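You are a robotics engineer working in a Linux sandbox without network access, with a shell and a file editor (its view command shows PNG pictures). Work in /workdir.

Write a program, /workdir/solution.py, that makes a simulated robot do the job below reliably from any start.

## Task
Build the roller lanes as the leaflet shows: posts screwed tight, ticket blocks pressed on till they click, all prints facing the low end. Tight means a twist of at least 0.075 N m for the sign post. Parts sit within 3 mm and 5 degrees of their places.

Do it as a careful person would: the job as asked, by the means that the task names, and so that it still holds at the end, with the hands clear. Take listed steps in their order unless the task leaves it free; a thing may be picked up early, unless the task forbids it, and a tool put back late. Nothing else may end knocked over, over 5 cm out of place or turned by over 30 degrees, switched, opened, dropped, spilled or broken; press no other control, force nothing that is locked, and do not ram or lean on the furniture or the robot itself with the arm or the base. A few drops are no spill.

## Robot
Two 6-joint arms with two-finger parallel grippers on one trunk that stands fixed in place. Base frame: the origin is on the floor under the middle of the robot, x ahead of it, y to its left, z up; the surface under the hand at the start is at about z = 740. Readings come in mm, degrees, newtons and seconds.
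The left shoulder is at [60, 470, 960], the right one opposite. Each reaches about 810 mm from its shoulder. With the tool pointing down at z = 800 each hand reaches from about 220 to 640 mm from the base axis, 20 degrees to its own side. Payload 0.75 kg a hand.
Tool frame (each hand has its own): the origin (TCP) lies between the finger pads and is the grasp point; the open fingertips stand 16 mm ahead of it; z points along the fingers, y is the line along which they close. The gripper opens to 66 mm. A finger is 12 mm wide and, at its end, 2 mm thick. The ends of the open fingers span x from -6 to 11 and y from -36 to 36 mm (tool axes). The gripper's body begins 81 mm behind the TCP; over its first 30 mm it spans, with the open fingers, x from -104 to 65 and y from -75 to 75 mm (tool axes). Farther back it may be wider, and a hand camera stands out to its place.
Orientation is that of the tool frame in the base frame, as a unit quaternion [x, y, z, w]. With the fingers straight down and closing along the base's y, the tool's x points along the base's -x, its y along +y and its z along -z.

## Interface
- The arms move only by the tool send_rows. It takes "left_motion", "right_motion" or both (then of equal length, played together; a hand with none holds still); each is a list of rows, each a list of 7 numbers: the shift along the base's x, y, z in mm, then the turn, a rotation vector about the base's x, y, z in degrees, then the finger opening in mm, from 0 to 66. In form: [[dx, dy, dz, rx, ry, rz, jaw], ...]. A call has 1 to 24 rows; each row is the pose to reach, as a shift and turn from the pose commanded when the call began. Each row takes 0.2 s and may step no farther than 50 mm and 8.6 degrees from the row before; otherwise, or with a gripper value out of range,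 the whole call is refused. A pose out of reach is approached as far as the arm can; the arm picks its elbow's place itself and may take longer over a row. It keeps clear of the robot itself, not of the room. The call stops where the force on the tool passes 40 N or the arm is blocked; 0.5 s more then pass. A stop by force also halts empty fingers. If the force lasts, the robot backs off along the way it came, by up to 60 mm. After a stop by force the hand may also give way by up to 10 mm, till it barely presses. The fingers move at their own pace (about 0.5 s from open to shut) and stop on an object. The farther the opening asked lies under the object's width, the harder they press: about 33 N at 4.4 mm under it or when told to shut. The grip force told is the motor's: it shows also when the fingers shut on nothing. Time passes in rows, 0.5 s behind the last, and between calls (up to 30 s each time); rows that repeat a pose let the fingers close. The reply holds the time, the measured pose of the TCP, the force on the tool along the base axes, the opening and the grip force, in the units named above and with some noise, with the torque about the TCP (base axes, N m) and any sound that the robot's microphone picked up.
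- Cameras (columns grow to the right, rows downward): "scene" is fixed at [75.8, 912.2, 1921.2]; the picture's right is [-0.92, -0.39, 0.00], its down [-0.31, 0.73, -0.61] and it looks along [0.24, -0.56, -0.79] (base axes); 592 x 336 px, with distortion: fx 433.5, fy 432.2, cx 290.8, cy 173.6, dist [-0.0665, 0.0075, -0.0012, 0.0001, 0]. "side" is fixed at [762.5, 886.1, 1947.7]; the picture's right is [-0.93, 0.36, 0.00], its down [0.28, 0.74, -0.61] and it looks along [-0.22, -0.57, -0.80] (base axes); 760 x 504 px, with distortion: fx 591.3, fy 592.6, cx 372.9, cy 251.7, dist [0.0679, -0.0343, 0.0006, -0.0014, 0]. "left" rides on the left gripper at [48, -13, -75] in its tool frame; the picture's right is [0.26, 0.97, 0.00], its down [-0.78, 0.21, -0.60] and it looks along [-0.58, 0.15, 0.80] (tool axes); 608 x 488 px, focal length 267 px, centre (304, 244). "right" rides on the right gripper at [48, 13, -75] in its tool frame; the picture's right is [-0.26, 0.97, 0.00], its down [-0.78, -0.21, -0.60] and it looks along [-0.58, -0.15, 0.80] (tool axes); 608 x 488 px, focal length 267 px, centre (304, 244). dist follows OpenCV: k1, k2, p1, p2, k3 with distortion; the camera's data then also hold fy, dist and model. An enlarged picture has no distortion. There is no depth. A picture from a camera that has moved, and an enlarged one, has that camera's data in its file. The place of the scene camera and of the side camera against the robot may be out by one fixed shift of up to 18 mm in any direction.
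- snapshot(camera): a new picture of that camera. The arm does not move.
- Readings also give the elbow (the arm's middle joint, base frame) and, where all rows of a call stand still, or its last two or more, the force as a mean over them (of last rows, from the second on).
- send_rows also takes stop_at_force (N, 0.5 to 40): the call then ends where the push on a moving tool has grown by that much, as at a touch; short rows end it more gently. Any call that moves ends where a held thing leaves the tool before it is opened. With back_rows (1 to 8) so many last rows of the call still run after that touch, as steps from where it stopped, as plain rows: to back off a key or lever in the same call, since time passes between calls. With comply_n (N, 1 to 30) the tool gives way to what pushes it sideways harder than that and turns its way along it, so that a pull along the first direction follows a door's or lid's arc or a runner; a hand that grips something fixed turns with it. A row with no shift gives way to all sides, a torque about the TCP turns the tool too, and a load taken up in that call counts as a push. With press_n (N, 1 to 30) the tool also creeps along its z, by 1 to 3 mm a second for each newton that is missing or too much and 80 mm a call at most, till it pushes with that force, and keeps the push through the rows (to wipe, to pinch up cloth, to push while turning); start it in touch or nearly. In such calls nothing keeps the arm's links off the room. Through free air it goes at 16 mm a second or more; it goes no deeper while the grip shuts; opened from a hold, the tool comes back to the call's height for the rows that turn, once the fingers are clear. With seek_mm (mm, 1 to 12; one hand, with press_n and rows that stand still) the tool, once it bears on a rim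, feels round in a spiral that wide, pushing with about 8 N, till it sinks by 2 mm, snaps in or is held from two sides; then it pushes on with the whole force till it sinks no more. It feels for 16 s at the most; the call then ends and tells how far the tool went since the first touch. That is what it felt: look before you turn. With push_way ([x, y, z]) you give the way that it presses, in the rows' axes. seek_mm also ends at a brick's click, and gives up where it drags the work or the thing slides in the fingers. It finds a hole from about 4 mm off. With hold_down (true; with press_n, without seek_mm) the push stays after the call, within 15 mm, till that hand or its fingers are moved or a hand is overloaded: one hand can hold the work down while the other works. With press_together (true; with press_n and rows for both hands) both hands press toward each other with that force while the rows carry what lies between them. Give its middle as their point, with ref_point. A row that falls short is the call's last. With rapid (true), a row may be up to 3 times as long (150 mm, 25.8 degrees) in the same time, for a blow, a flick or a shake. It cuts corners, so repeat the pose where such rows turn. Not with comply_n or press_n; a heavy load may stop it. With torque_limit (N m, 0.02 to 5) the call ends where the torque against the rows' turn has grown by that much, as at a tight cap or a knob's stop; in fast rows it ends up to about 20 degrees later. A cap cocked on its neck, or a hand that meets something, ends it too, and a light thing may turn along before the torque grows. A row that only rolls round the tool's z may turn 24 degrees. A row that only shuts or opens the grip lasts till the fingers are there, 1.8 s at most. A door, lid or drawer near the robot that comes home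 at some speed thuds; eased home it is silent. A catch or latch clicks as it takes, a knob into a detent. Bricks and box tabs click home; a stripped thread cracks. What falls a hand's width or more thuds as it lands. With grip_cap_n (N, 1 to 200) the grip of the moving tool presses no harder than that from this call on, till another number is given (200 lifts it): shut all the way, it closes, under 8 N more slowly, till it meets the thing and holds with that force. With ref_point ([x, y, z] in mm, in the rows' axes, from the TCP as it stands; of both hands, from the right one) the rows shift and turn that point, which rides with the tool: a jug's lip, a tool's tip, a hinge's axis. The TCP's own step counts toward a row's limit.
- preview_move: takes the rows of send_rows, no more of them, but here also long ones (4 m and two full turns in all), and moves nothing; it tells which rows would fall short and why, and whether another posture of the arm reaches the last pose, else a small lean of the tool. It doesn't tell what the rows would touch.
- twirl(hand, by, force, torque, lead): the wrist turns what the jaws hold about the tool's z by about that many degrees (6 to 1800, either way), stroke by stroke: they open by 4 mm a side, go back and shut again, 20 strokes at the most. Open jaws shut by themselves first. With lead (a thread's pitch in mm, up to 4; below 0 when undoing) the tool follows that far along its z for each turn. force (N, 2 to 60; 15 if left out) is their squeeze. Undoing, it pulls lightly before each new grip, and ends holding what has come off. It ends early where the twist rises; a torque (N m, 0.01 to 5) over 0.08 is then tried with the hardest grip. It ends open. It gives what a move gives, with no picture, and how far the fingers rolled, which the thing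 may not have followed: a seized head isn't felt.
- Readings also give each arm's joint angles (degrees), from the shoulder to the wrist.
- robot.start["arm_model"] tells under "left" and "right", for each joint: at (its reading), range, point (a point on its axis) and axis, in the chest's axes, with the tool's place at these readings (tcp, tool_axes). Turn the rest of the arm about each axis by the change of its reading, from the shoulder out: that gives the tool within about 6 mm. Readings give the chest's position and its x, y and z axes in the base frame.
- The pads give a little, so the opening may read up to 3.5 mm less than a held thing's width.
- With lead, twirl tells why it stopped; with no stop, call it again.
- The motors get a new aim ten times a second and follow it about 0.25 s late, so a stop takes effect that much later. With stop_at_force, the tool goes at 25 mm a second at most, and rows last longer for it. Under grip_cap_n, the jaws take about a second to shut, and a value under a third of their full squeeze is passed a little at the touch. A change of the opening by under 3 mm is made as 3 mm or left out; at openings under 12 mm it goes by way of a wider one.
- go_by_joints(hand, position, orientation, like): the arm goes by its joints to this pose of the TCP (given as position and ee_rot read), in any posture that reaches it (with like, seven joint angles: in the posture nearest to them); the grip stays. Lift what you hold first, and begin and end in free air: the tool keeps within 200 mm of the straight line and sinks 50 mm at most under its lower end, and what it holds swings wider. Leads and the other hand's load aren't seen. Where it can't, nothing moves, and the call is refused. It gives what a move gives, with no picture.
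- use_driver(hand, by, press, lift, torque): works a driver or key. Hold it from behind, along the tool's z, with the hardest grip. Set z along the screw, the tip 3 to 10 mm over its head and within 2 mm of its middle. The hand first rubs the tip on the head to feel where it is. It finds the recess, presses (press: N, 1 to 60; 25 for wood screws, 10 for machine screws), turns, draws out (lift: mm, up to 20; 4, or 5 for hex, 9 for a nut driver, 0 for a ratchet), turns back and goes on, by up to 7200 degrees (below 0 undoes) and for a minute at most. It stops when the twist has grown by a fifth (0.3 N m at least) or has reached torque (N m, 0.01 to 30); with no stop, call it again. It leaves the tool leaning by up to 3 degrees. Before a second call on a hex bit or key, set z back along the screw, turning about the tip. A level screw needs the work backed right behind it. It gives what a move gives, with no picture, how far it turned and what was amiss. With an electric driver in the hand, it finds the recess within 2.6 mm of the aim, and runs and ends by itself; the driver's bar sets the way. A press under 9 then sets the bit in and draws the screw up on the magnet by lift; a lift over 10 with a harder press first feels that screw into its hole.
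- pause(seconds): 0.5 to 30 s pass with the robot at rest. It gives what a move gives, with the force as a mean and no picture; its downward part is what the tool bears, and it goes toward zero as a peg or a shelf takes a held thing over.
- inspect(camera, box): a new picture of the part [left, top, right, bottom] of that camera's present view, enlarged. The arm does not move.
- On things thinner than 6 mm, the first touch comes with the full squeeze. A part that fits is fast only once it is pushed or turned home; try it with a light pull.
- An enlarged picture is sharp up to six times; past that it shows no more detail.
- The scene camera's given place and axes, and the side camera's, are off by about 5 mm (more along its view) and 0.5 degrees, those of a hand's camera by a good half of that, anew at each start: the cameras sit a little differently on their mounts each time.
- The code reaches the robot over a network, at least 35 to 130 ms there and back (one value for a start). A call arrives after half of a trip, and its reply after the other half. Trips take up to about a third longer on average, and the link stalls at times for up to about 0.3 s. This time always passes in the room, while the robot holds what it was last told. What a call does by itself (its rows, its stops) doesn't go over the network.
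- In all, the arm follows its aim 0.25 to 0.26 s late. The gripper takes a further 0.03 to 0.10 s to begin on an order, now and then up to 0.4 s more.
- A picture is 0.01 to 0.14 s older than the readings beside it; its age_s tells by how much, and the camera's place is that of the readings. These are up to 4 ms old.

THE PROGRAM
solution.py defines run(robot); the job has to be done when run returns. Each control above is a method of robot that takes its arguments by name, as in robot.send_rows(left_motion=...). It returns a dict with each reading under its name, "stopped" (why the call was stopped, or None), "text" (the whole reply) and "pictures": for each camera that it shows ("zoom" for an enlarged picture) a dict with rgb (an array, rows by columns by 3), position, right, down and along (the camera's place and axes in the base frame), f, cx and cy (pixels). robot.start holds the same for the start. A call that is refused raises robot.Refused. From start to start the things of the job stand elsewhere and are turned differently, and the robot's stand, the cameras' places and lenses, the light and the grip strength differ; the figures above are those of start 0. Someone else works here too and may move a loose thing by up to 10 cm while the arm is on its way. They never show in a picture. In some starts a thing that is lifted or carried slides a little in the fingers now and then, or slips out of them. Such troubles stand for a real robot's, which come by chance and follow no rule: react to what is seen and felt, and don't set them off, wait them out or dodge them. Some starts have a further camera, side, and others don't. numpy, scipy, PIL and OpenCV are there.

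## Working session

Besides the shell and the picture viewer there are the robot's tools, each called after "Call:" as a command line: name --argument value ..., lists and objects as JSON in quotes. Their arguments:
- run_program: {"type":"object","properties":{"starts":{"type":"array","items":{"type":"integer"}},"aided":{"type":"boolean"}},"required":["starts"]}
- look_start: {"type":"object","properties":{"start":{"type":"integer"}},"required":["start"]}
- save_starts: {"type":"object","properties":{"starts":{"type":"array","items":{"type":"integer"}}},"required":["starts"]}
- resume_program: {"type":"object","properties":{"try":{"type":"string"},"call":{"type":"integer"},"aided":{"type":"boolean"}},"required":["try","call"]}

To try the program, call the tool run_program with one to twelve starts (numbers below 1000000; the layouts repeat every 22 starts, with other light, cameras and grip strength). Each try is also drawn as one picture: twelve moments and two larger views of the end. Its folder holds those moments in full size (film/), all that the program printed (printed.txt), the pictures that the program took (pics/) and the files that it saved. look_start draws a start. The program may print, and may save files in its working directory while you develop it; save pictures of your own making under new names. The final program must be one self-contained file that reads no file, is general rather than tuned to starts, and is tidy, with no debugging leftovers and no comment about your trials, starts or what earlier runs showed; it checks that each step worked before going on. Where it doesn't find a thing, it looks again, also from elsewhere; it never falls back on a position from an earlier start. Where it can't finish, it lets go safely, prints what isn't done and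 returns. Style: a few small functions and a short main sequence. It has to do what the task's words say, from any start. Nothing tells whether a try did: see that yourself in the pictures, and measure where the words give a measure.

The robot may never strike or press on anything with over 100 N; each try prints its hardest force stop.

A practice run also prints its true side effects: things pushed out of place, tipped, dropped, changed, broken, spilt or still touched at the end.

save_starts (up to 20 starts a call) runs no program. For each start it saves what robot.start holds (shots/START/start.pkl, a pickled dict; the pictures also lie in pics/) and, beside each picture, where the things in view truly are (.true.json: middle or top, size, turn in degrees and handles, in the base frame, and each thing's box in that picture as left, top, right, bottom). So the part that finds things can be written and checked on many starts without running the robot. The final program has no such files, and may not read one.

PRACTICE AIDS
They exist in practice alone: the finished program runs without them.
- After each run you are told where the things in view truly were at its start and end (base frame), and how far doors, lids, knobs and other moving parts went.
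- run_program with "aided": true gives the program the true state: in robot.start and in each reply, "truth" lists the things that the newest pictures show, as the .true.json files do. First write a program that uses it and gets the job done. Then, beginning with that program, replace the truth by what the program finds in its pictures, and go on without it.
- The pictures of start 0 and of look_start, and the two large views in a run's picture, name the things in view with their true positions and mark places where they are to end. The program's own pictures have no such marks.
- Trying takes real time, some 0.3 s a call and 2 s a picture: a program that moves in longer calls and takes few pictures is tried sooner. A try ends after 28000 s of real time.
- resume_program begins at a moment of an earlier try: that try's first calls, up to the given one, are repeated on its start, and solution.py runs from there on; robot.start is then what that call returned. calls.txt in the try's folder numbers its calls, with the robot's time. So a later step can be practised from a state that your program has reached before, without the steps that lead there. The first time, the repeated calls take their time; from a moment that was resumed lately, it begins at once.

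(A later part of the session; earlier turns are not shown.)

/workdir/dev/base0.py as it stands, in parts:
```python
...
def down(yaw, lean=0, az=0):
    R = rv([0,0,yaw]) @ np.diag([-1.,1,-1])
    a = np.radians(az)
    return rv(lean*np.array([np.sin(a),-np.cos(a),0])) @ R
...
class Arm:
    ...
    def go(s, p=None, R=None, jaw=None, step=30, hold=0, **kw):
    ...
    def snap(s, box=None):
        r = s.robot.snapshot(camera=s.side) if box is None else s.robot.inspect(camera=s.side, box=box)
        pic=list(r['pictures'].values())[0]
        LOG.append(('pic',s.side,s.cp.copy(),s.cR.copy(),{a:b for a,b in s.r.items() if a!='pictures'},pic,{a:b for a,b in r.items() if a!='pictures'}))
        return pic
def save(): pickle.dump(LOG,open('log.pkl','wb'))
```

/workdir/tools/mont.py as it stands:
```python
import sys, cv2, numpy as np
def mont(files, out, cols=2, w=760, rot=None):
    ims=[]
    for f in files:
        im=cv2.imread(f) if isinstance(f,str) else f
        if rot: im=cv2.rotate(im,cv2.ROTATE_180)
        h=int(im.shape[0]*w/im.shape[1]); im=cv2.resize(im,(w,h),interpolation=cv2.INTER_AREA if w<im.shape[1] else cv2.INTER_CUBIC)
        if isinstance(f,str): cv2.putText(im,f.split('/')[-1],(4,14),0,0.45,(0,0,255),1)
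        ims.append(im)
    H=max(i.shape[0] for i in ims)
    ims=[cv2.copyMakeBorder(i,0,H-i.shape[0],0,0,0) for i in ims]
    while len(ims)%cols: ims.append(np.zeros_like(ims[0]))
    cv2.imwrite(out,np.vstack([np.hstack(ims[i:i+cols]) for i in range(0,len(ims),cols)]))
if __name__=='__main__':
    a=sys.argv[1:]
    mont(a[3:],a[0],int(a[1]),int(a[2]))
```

View /workdir/tmp/m.png

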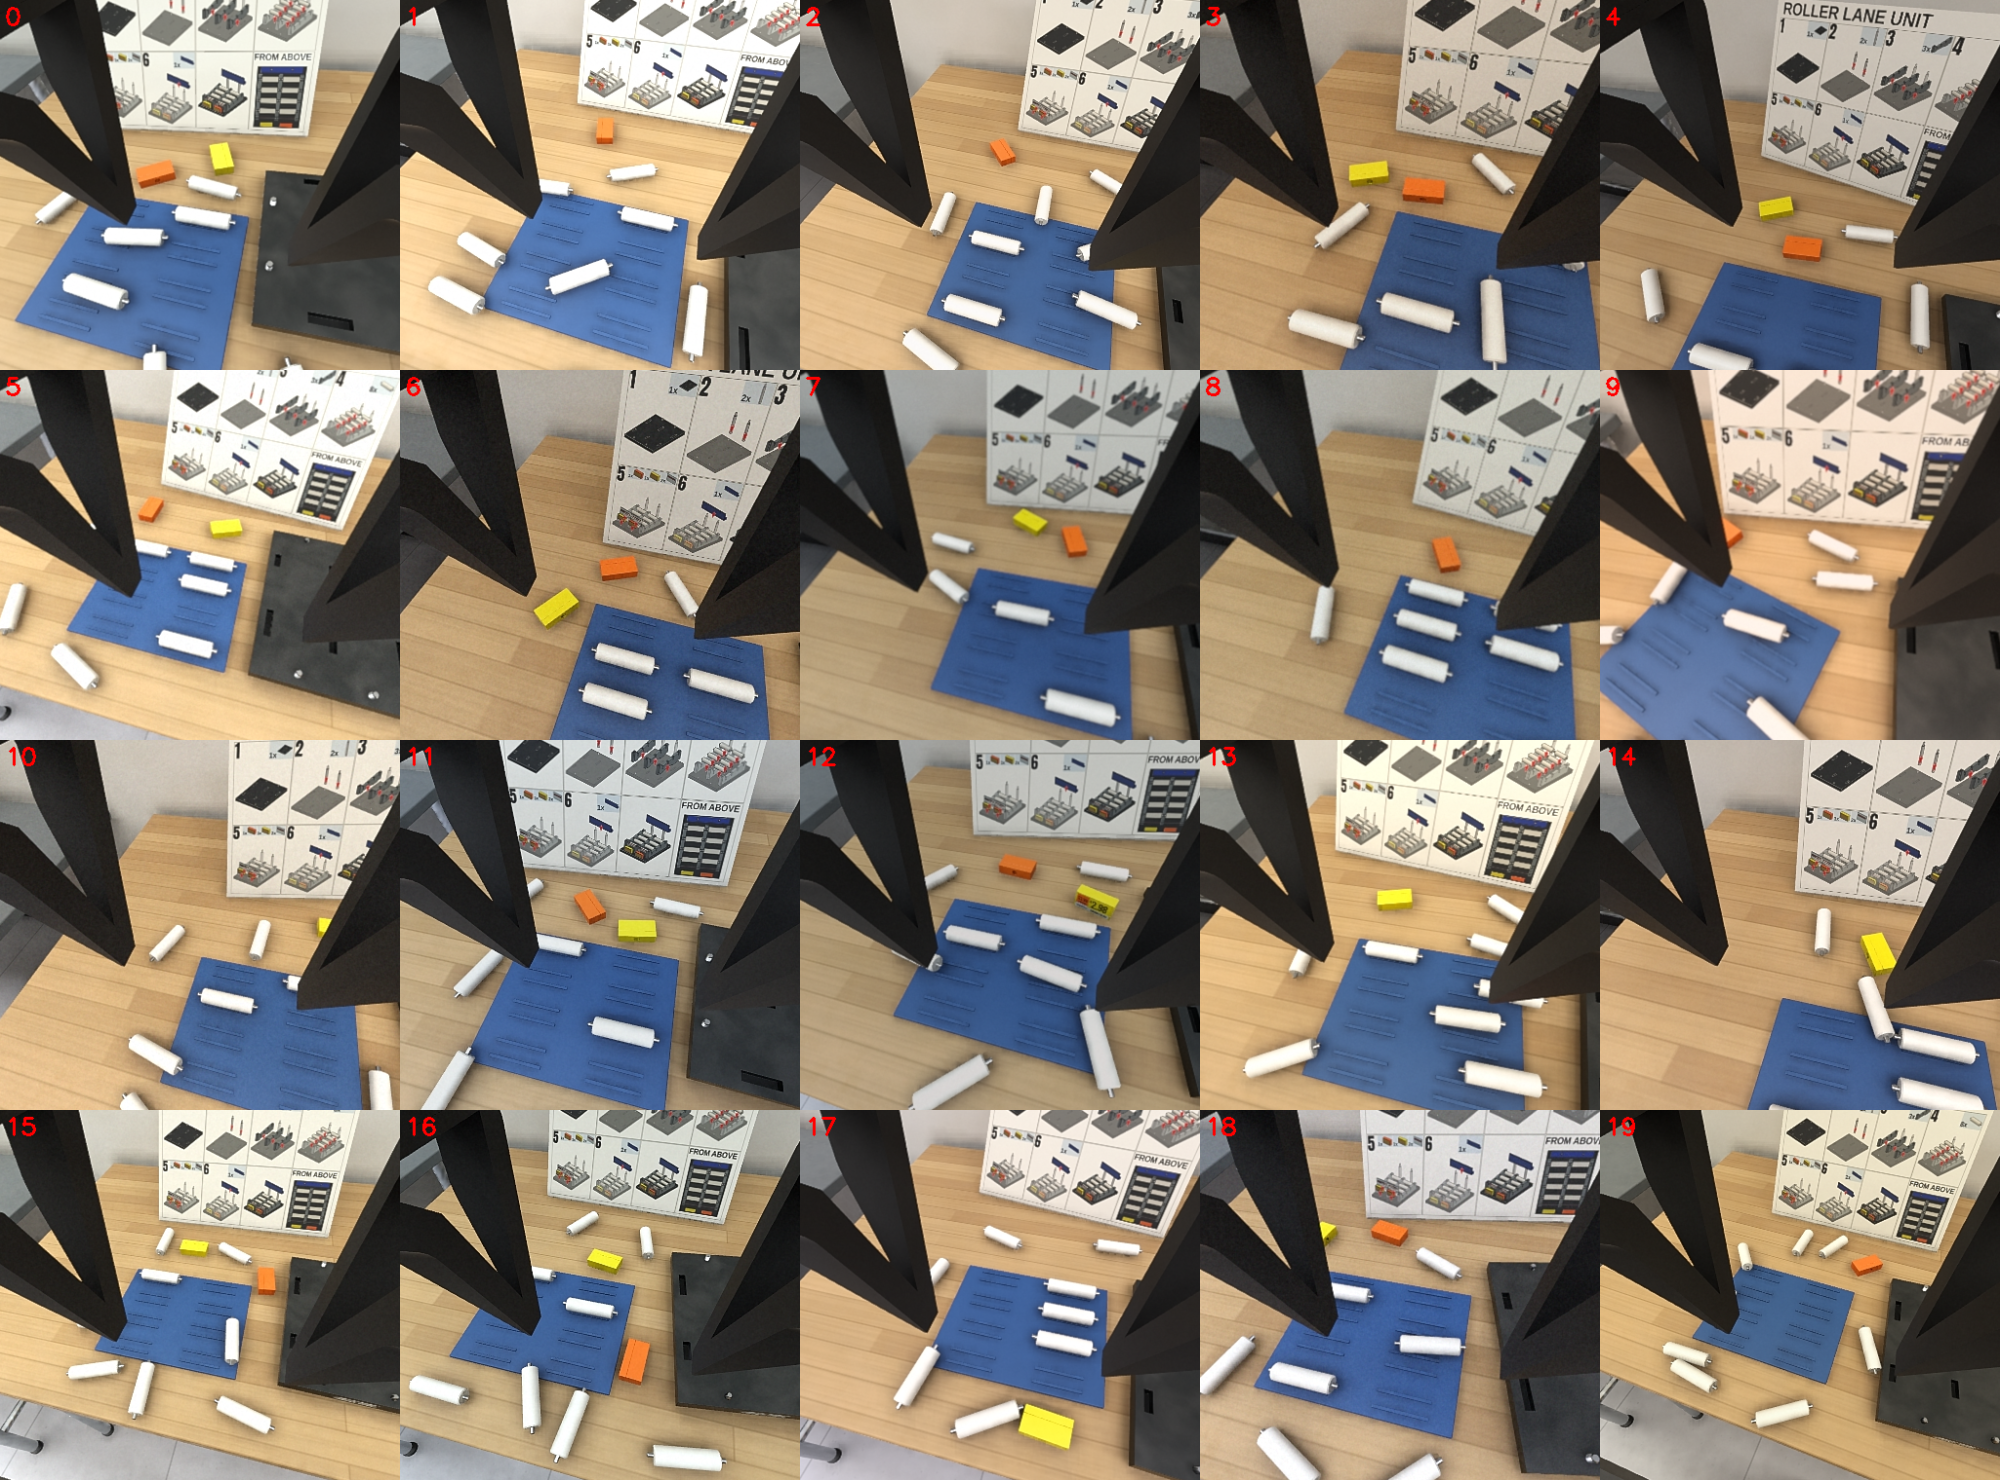

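```bash
cd /workdir; cat >> dev/base0.py <<'EOF'
SH={'left':np.array([60.,470,960]),'right':np.array([60.,-470,960])}
def wrist_dist(side,p,R): return np.linalg.norm(p-200*R[:,2]-SH[side])
CAMP={'left':np.array([48.,-13,-75]),'right':np.array([48.,13,-75])}
CAMA={'left':np.array([-.58,.15,.8]),'right':np.array([-.58,-.15,.8])}
def look(side,target,R,d):
    return np.array(target,float)-R@(CAMP[side]+d*CAMA[side])
EOF
cat dev/base0.py > solution.py; cat >> solution.py <<'EOF'
def run(robot):
    L,R=Arm(robot,'left'),Arm(robot,'right')
    rng=np.random.default_rng(1)
    R.go([300,-400,1060],down(0))
    for A,sg in ((L,1),(R,-1)):
        views=[]
        while len(views)<16:
            yaw=rng.uniform(-170,60)*sg; lean=rng.uniform(0,35); az=-sg*rng.uniform(10,80)
            Rt=down(yaw,lean,az)
            p=look(A.side,[496+rng.uniform(-60,60),57+rng.uniform(-60,60),760],Rt,rng.uniform(220,380))
            if p[2]>880 and 330<wrist_dist(A.side,p,Rt)<585 and p[0]<620 and (A.side=='left' or p[1]>-100 or p[2]>930): views.append((yaw,p,Rt))
        views.sort(key=lambda v:-v[0]*sg)
        for yaw,p,Rt in views:
            A.go(p,Rt,hold=2); A.snap()
        A.go([300,sg*400,1060],down(-sg*90)); A.go([300,sg*400,1060],down(0))
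    save()
EOF
```

```text
(no output)
```

Call:
run_program --starts '[0,2]'

```text
start 0: the program ran to its end; ended at 80 s after 69 calls; force stops 0; side effects: none; picture: runs/005_start0/film.png
truly, at the start (base frame, mm): lane deck middle [496.0, 57.0, 756.0], turned 3.0 degrees; side rail middle [378.0, -150.0, 778.0], turned -82.0 degrees; side rail middle [384.0, -200.0, 778.0], turned -82.0 degrees; side rail middle [391.0, -249.0, 778.0], turned -82.0 degrees; roller middle [449.0, 361.0, 758.0], turned 100.0 degrees; roller middle [371.0, 379.0, 757.0], turned -94.0 degrees; roller middle [292.0, 271.0, 754.0], turned -159.0 degrees; roller middle [558.0, 278.0, 751.0], turned -99.0 degrees; roller middle [315.0, 132.0, 751.0], turned 27.0 degrees; roller middle [303.0, 34.0, 751.0], turned -51.0 degrees; roller middle [485.0, 506.0, 751.0], turned 159.0 degrees; roller middle [498.0, 278.0, 757.0], turned -90.0 degrees; front stop middle [318.0, -345.0, 774.0], turned -82.0 degrees; front stop middle [368.0, -338.0, 774.0], turned -82.0 degrees; header sign middle [720.0, -166.0, 765.0], turned 127.0 degrees; sign post middle [439.0, -304.0, 815.0], turned -82.0 degrees
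truly, at the end (base frame, mm): lane deck middle [496.0, 57.0, 756.0], turned 3.0 degrees; side rail middle [378.0, -150.0, 778.0], turned -82.0 degrees; side rail middle [384.0, -200.0, 778.0], turned -82.0 degrees; side rail middle [391.0, -249.0, 778.0], turned -82.0 degrees; roller middle [449.0, 361.0, 758.0], turned 100.0 degrees; roller middle [371.0, 379.0, 757.0], turned -94.0 degrees; roller middle [292.0, 271.0, 754.0], turned -159.0 degrees; roller middle [558.0, 278.0, 751.0], turned -99.0 degrees; roller middle [315.0, 132.0, 751.0], turned 27.0 degrees; roller middle [303.0, 34.0, 751.0], turned -51.0 degrees; roller middle [485.0, 506.0, 751.0], turned 159.0 degrees; roller middle [498.0, 278.0, 757.0], turned -90.0 degrees; front stop middle [318.0, -345.0, 774.0], turned -82.0 degrees; front stop middle [368.0, -338.0, 774.0], turned -82.0 degrees; header sign middle [720.0, -166.0, 765.0], turned 127.0 degrees; sign post middle [439.0, -304.0, 815.0], turned -82.0 degrees
4] err [ -0.62   1.39 -21.94] [1.78 3.85 0.55] F [-0.4  0.6 -4.4] w 66.0 stop None [] 0.6s
left cmd [ 300.  400. 1060.] err [ 4.2 -1.   1.5] [-0.32  1.46 -0.49] F [ 7.1 -2.5  2.3] w 66.0 stop None [] 1.1s
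left cmd [ 300.  400. 1060.] err [ 2.6 -0.8  2.2] [-0.34  0.57 -0.69] F [ 6.2 -2.4  4.2] w 66.0 stop None [] 1.1s
right cmd [337.44  46.74 930.48] err [-3.54 -7.54  3.12] [-0.87 -0.29 -0.62] F [-4.8 -8.7 -0.7] w 66.0 stop None [] 1.7s
right cmd [356.12 116.25 883.59] err [-1.92 -5.25  0.61] [-0.45 -0.47 -0.3 ] F [ -6.6 -16.7  -1. ] w 66.0 stop None [] 0.6s
right cmd [244.36  38.72 915.23] err [ -0.26  -3.52 -12.83] [-1.4   0.   -0.29] F [ 3.9 10.9 -1.6] w 66.0 stop None [] 0.8s
right cmd [277.64  16.93 925.27] err [ -2.14  -1.33 -10.07] [-0.98  0.49 -0.02] F [ 4.8 10.6 -0.9] w 66.0 stop None [] 0.6s
right cmd [297.72  51.41 890.45] err [-1.22 -4.91  1.95] [0.1  0.11 0.07] F [ -2.6 -11.1   0. ] w 66.0 stop None [] 0.6s
right cmd [358.18  10.58 894.09] err [-5.28 -4.28  1.71] [0.41 0.14 0.35] F [ -6.5 -11.   -1.9] w 66.0 stop None [] 0.7s
right cmd [192.09 -28.18 897.27] err [ 0.91 -3.92 -6.37] [-0.69  0.16  0.26] F [ 2.5  9.9 -1.7] w 66.0 stop None [] 0.8s
right cmd [315.11  -4.86 914.11] err [-2.41 -3.44  3.99] [0.38 0.26 0.07] F [ -6.8 -11.4  -2.6] w 66.0 stop None [] 0.7s
right cmd [299.09  46.3  900.47] err [-0.19 -5.6   1.73] [0.49 0.73 0.56] F [ -3.9 -13.4  -1.4] w 66.0 stop None [] 0.6s
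right cmd [250.47 -47.95 903.58] err [-0.97 -1.45 -7.38] [-0.74  0.45  0.34] F [3.1 9.1 0.3] w 66.0 stop None [] 0.7s
right cmd [414.42 -72.81 900.48] err [-3.92 -3.89  2.22] [-0.03  1.97  0.24] F [-8.4 -8.7 -0.8] w 66.0 stop None [] 0.9s
right cmd [434.61 -89.01 883.55] err [ -1.21  -4.49 -11.25] [-1.54  3.11  0.29] F [ 6.6  7.9 -2.6] w 66.0 stop None [] 0.8s
right cmd [ 512.72 -187.94  961.14] err [-2.82 -1.66  0.96] [-0.47  1.98  0.03] F [-12.2  -6.2  -2.8] w 66.0 stop None [] 0.8s
right cmd [ 504.85 -141.04  968.79] err [-1.15 -3.76  2.41] [-0.85  2.24 -0.18] F [-14.5 -12.2  -5.2] w 66.0 stop None [] 0.5s
right cmd [505.89 -97.76 891.76] err [ -1.79  -5.24 -15.86] [-2.15  3.53 -0.06] F [ 9.   8.1 -1.9] w 66.0 stop None [] 0.7s
right cmd [ 545.53 -117.89  932.57] err [-3.73 -2.61 -0.17] [-1.13  2.08 -0.08] F [-14.2  -7.8  -2.9] w 66.0 stop None [] 0.6s
right cmd [ 300. -400. 1060.] err [2.6 3.2 5.2] [0.57 2.03 0.49] F [4.9 3.2 3.2] w 66.0 stop None [] 1.2s
right cmd [ 300. -400. 1060.] err [ 1.  -0.6  6.9] [0.8  0.34 0.11] F [6.3 1.4 4.6] w 66.0 stop None [] 1.2s

start 2: the program ran to its end; ended at 79 s after 69 calls; force stops 0; side effects: none; picture: runs/005_start2/film.png
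truly, at the start (base frame, mm): lane deck middle [530.0, -9.0, 756.0], turned -89.0 degrees; side rail middle [502.0, -182.0, 778.0], turned -89.0 degrees; side rail middle [503.0, -232.0, 778.0], turned -89.0 degrees; side rail middle [504.0, -282.0, 778.0], turned -89.0 degrees; roller middle [392.0, 352.0, 757.0], turned -90.0 degrees; roller middle [528.0, 459.0, 751.0], turned 5.0 degrees; roller middle [496.0, 352.0, 757.0], turned -90.0 degrees; roller middle [590.0, 293.0, 755.0], turned -177.0 degrees; roller middle [330.0, 387.0, 751.0], turned 74.0 degrees; roller middle [441.0, 178.0, 757.0], turned -97.0 degrees; roller middle [533.0, 188.0, 758.0], turned -55.0 degrees; roller middle [672.0, 181.0, 751.0], turned 62.0 degrees; front stop middle [421.0, -369.0, 774.0], turned -89.0 degrees; front stop middle [471.0, -367.0, 774.0], turned -89.0 degrees; header sign middle [405.0, -501.0, 765.0], turned -23.0 degrees; sign post middle [545.0, -341.0, 815.0], turned -89.0 degrees
truly, at the end (base frame, mm): lane deck middle [530.0, -9.0, 756.0], turned -89.0 degrees; side rail middle [502.0, -182.0, 778.0], turned -89.0 degrees; side rail middle [503.0, -232.0, 778.0], turned -89.0 degrees; side rail middle [504.0, -282.0, 778.0], turned -89.0 degrees; roller middle [392.0, 352.0, 757.0], turned -90.0 degrees; roller middle [528.0, 459.0, 751.0], turned 5.0 degrees; roller middle [496.0, 352.0, 757.0], turned -90.0 degrees; roller middle [590.0, 293.0, 755.0], turned -177.0 degrees; roller middle [330.0, 387.0, 751.0], turned 74.0 degrees; roller middle [441.0, 178.0, 757.0], turned -97.0 degrees; roller middle [533.0, 188.0, 758.0], turned -55.0 degrees; roller middle [672.0, 181.0, 751.0], turned 62.0 degrees; front stop middle [421.0, -369.0,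 774.0], turned -89.0 degrees; front stop middle [471.0, -367.0, 774.0], turned -89.0 degrees; header sign middle [405.0, -501.0, 765.0], turned -23.0 degrees; sign post middle [545.0, -341.0, 815.0], turned -89.0 degrees
2.24] err [ -1.72   4.09 -21.24] [1.76 3.56 0.1 ] F [ 0.5  0.4 -5. ] w 66.1 stop None [] 0.6s
left cmd [ 300.  400. 1060.] err [ 3.7 -1.7 -0.8] [-0.41  1.05 -0.49] F [ 5.4 -2.4  2.8] w 66.1 stop None [] 1.1s
left cmd [ 300.  400. 1060.] err [ 1.2 -0.1  0.5] [-0.34  0.46 -0.34] F [3.6 0.1 1.2] w 66.1 stop None [] 1.2s
right cmd [337.44  46.74 930.48] err [-2.24 -6.74 -0.88] [-0.9  -0.46 -0.44] F [-3.5 -9.9 -0.4] w 66.1 stop None [] 1.6s
right cmd [356.12 116.25 883.59] err [-1.22 -3.75  0.61] [-0.19 -0.49 -0.52] F [ -7.3 -17.5  -1.9] w 66.1 stop None [] 0.6s
right cmd [244.36  38.72 915.23] err [  1.04  -4.22 -13.53] [-1.46 -0.16  0.03] F [ 3.7 11.3 -1.6] w 66.1 stop None [] 0.7s
right cmd [277.64  16.93 925.27] err [ -2.94  -2.73 -12.77] [-1.3   0.25 -0.1 ] F [ 4.2 10.9 -0.9] w 66.1 stop None [] 0.7s
right cmd [297.72  51.41 890.45] err [-1.42 -6.01  2.95] [0.33 0.02 0.1 ] F [ -3.2 -10.8   0.2] w 66.1 stop None [] 0.6s
right cmd [358.18  10.58 894.09] err [-4.88 -2.88  2.61] [0.45 0.04 0.11] F [ -6.4 -10.6  -0.4] w 66.1 stop None [] 0.6s
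right cmd [192.09 -28.18 897.27] err [ 0.01 -2.82 -7.37] [-0.75  0.38  0.38] F [ 1.8  9.2 -2.2] w 66.1 stop None [] 0.8s
right cmd [315.11  -4.86 914.11] err [-2.91 -3.24  3.39] [0.6  0.3  0.08] F [ -5.3 -10.3  -1.2] w 66.1 stop None [] 0.8s
right cmd [299.09  46.3  900.47] err [-0.59 -3.8   2.33] [0.32 0.19 0.19] F [ 0.  -2.3  1.8] w 66.1 stop None [] 0.6s
right cmd [250.47 -47.95 903.58] err [-2.07 -3.25 -6.58] [-1.33  0.58  0.13] F [ 2.2  9.7 -1.7] w 66.1 stop None [] 0.6s
right cmd [414.42 -72.81 900.48] err [-3.72 -4.39  4.22] [-0.05  1.65  0.22] F [-8.3 -8.7 -1.6] w 66.1 stop None [] 0.9s
right cmd [434.61 -89.01 883.55] err [ -1.81  -5.69 -12.45] [-1.89  3.06  0.36] F [ 6.6  9.3 -2.7] w 66.1 stop None [] 0.7s
right cmd [ 512.72 -187.94  961.14] err [-1.92 -0.06  2.16] [-0.57  2.02  0.13] F [-10.5  -8.   -3.1] w 66.1 stop None [] 0.7s
right cmd [ 504.85 -141.04  968.79] err [-1.55 -2.66  2.21] [-0.84  1.98 -0.18] F [-15.4 -11.7  -4.8] w 66.1 stop None [] 0.5s
right cmd [505.89 -97.76 891.76] err [ -3.19  -6.14 -16.56] [-2.31  3.45 -0.01] F [ 9.6  8.6 -2. ] w 66.1 stop None [] 0.6s
right cmd [ 545.53 -117.89  932.57] err [-3.53 -1.51  1.73] [-1.13  1.8   0.1 ] F [-15.   -9.7  -3.1] w 66.1 stop None [] 0.6s
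right cmd [ 300. -400. 1060.] err [3.1 1.1 4.5] [0.41 1.86 0.32] F [7.4 1.9 3.1] w 66.1 stop None [] 1.2s
right cmd [ 300. -400. 1060.] err [ 2.  -0.4  5.2] [0.57 0.92 0.34] F [6.2 1.  3.8] w 66.1 stop None [] 1.1s
```

```bash
cd /workdir; python3 tools/mont.py tmp/m.png 4 456 $(ls runs/005_start0/pics/0[0-9][0-9]_[lr]*.png | tail -32 | awk 'NR%2==1')
```

```text
(no output)
```

View /workdir/tmp/m.png

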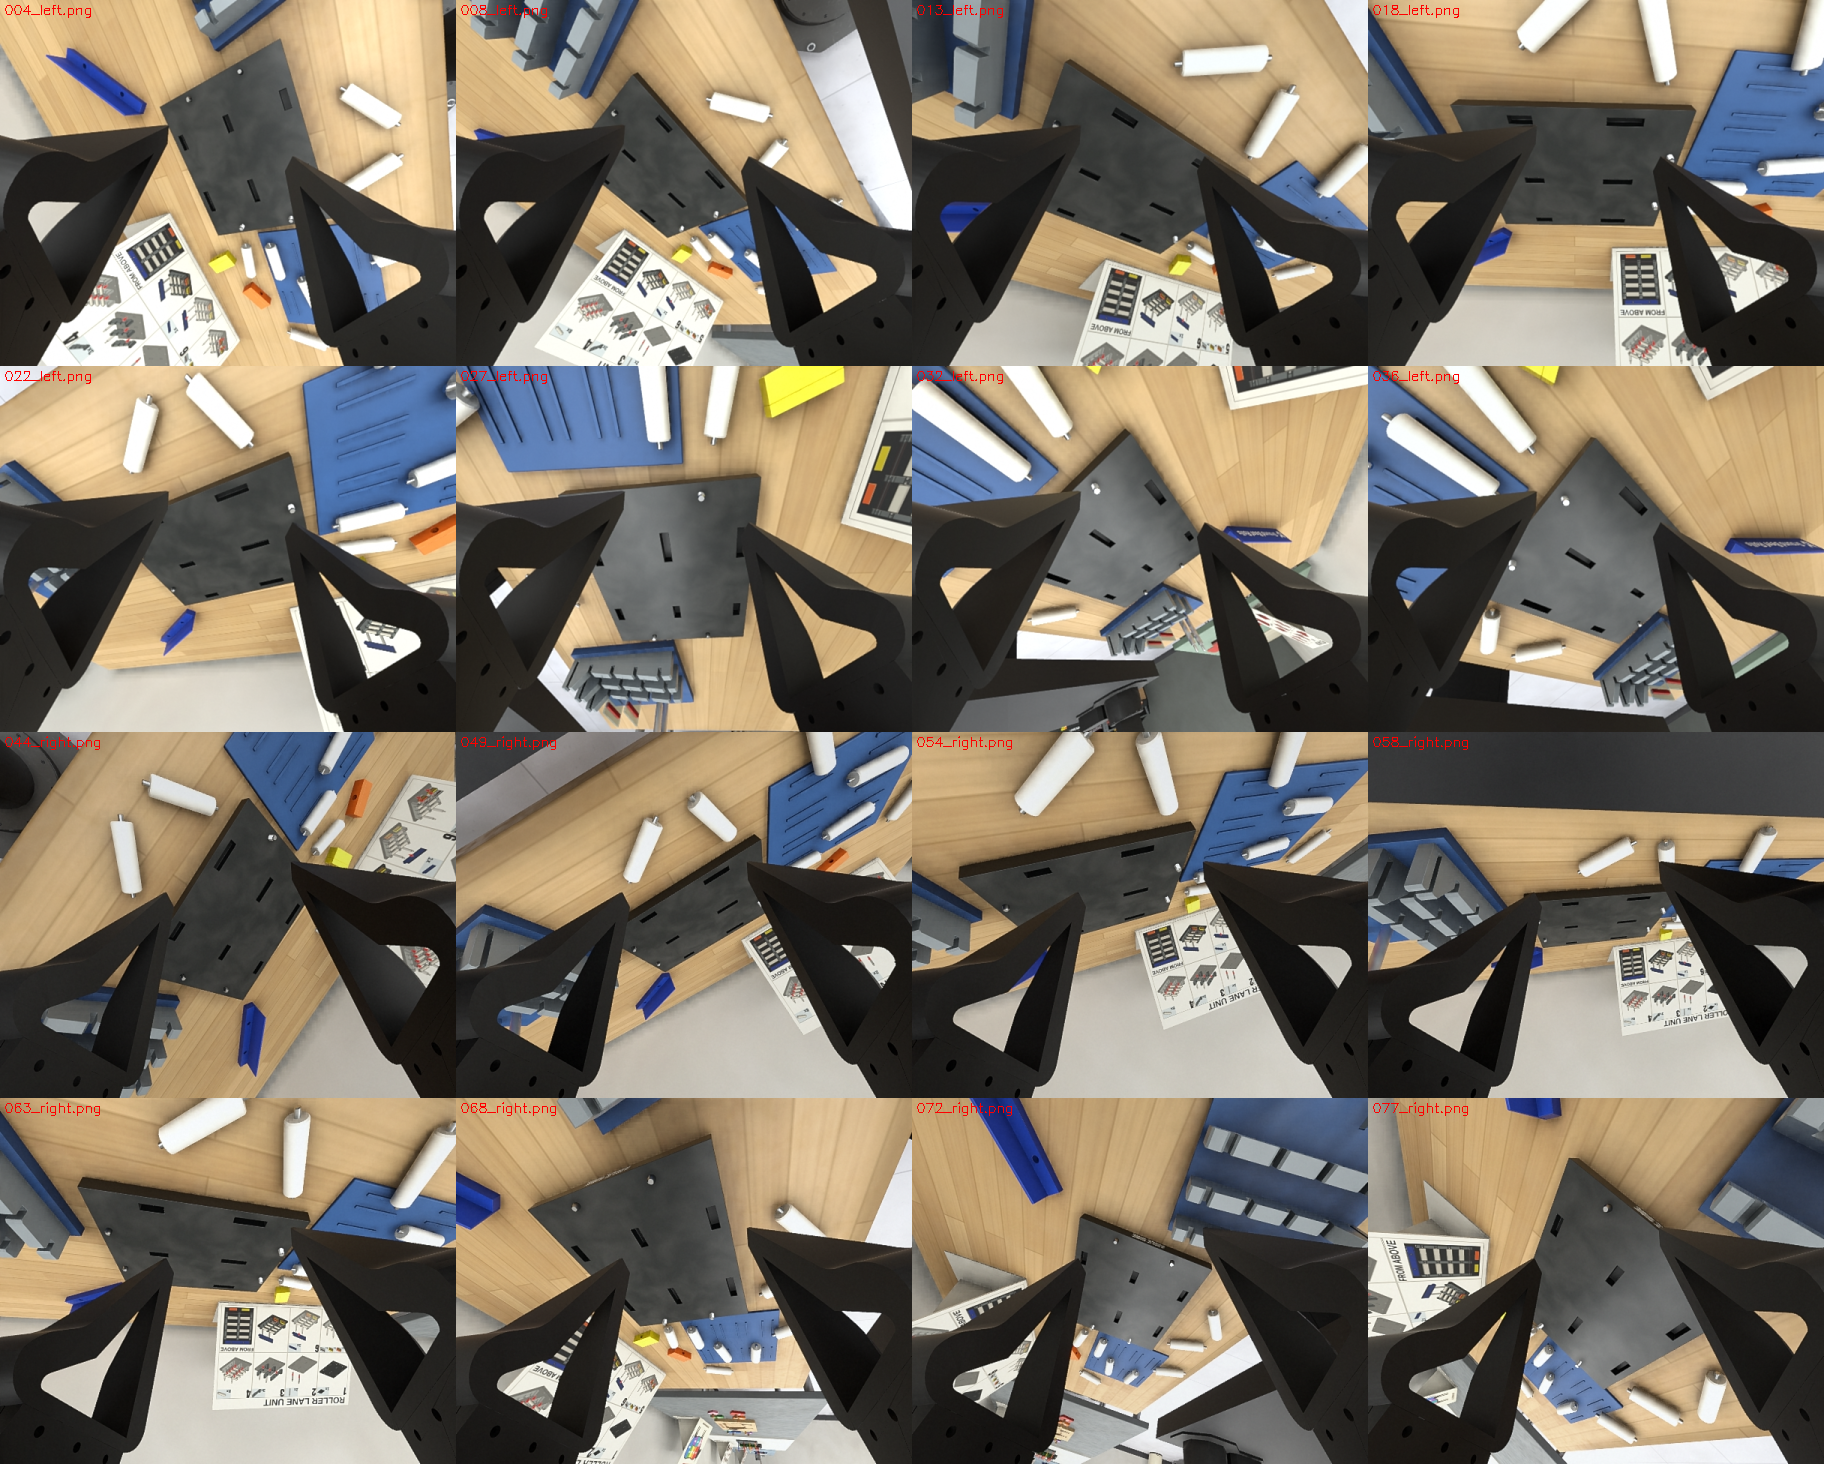

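```bash
cd /workdir; cat > tools/util.py <<'EOF'
import json, pickle, numpy as np, cv2, sys
from scipy.spatial.transform import Rotation as Rot
np.set_printoptions(precision=2, suppress=True, linewidth=200)
def loadpic(path):
    d=json.load(open(path.replace('.png','.json')))
    d={k:(np.array(v) if isinstance(v,list) else v) for k,v in d.items()}
    d['rgb']=cv2.imread(path)[:,:,::-1].copy(); return d
def grid(im,step=50,scale=1,x0=0,y0=0):
    im=cv2.resize(im,None,fx=scale,fy=scale,interpolation=cv2.INTER_CUBIC)
    for x in range(-(-x0//step)*step,x0+int(im.shape[1]/scale),step):
        u=int((x-x0+.5)*scale); cv2.line(im,(u,0),(u,8),(0,0,255),1); cv2.putText(im,str(x),(u+2,18),0,.35,(0,0,255),1)
        for y in range(-(-y0//step)*step,y0+int(im.shape[0]/scale),step):
            v=int((y-y0+.5)*scale); cv2.drawMarker(im,(u,v),(0,0,255),0,5,1)
    for y in range(-(-y0//step)*step,y0+int(im.shape[0]/scale),step):
        v=int((y-y0+.5)*scale); cv2.putText(im,str(y),(2,v-2),0,.35,(0,0,255),1)
    return im
EOF
python3 - <<'EOF'
import sys; sys.path.insert(0,'/workdir/tools')
from util import *
im=cv2.imread('runs/003_start0/pics/004_zoom.png')
src=np.float32([[132.3,134.5],[443.5,34.5],[623,349.5],[281,472]])
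loc=np.float32([[112,-140],[-112,-140],[-112,140],[112,140]])
s=4
H=cv2.getPerspectiveTransform(src,np.float32(np.c_[(loc[:,0]+125)*s,(150-loc[:,1])*s]))
o=cv2.warpPerspective(im,H,(250*s,300*s),flags=cv2.INTER_CUBIC)
o=np.clip(o*1.8,0,255).astype(np.uint8)
for x in range(-120,121,10):
  for y in range(-140,141,10):
    cv2.circle(o,((x+125)*s,(150-y)*s),1,(0,0,255),-1)
for x in range(-120,121,20): cv2.putText(o,str(x),((x+125)*s-8,20),0,.4,(0,0,255),1)
for y in range(-140,141,20): cv2.putText(o,str(y),(2,(150-y)*s+4),0,.4,(0,0,255),1)
cv2.imwrite('tmp/m.png',o)
EOF
```

```text
(no output)
```

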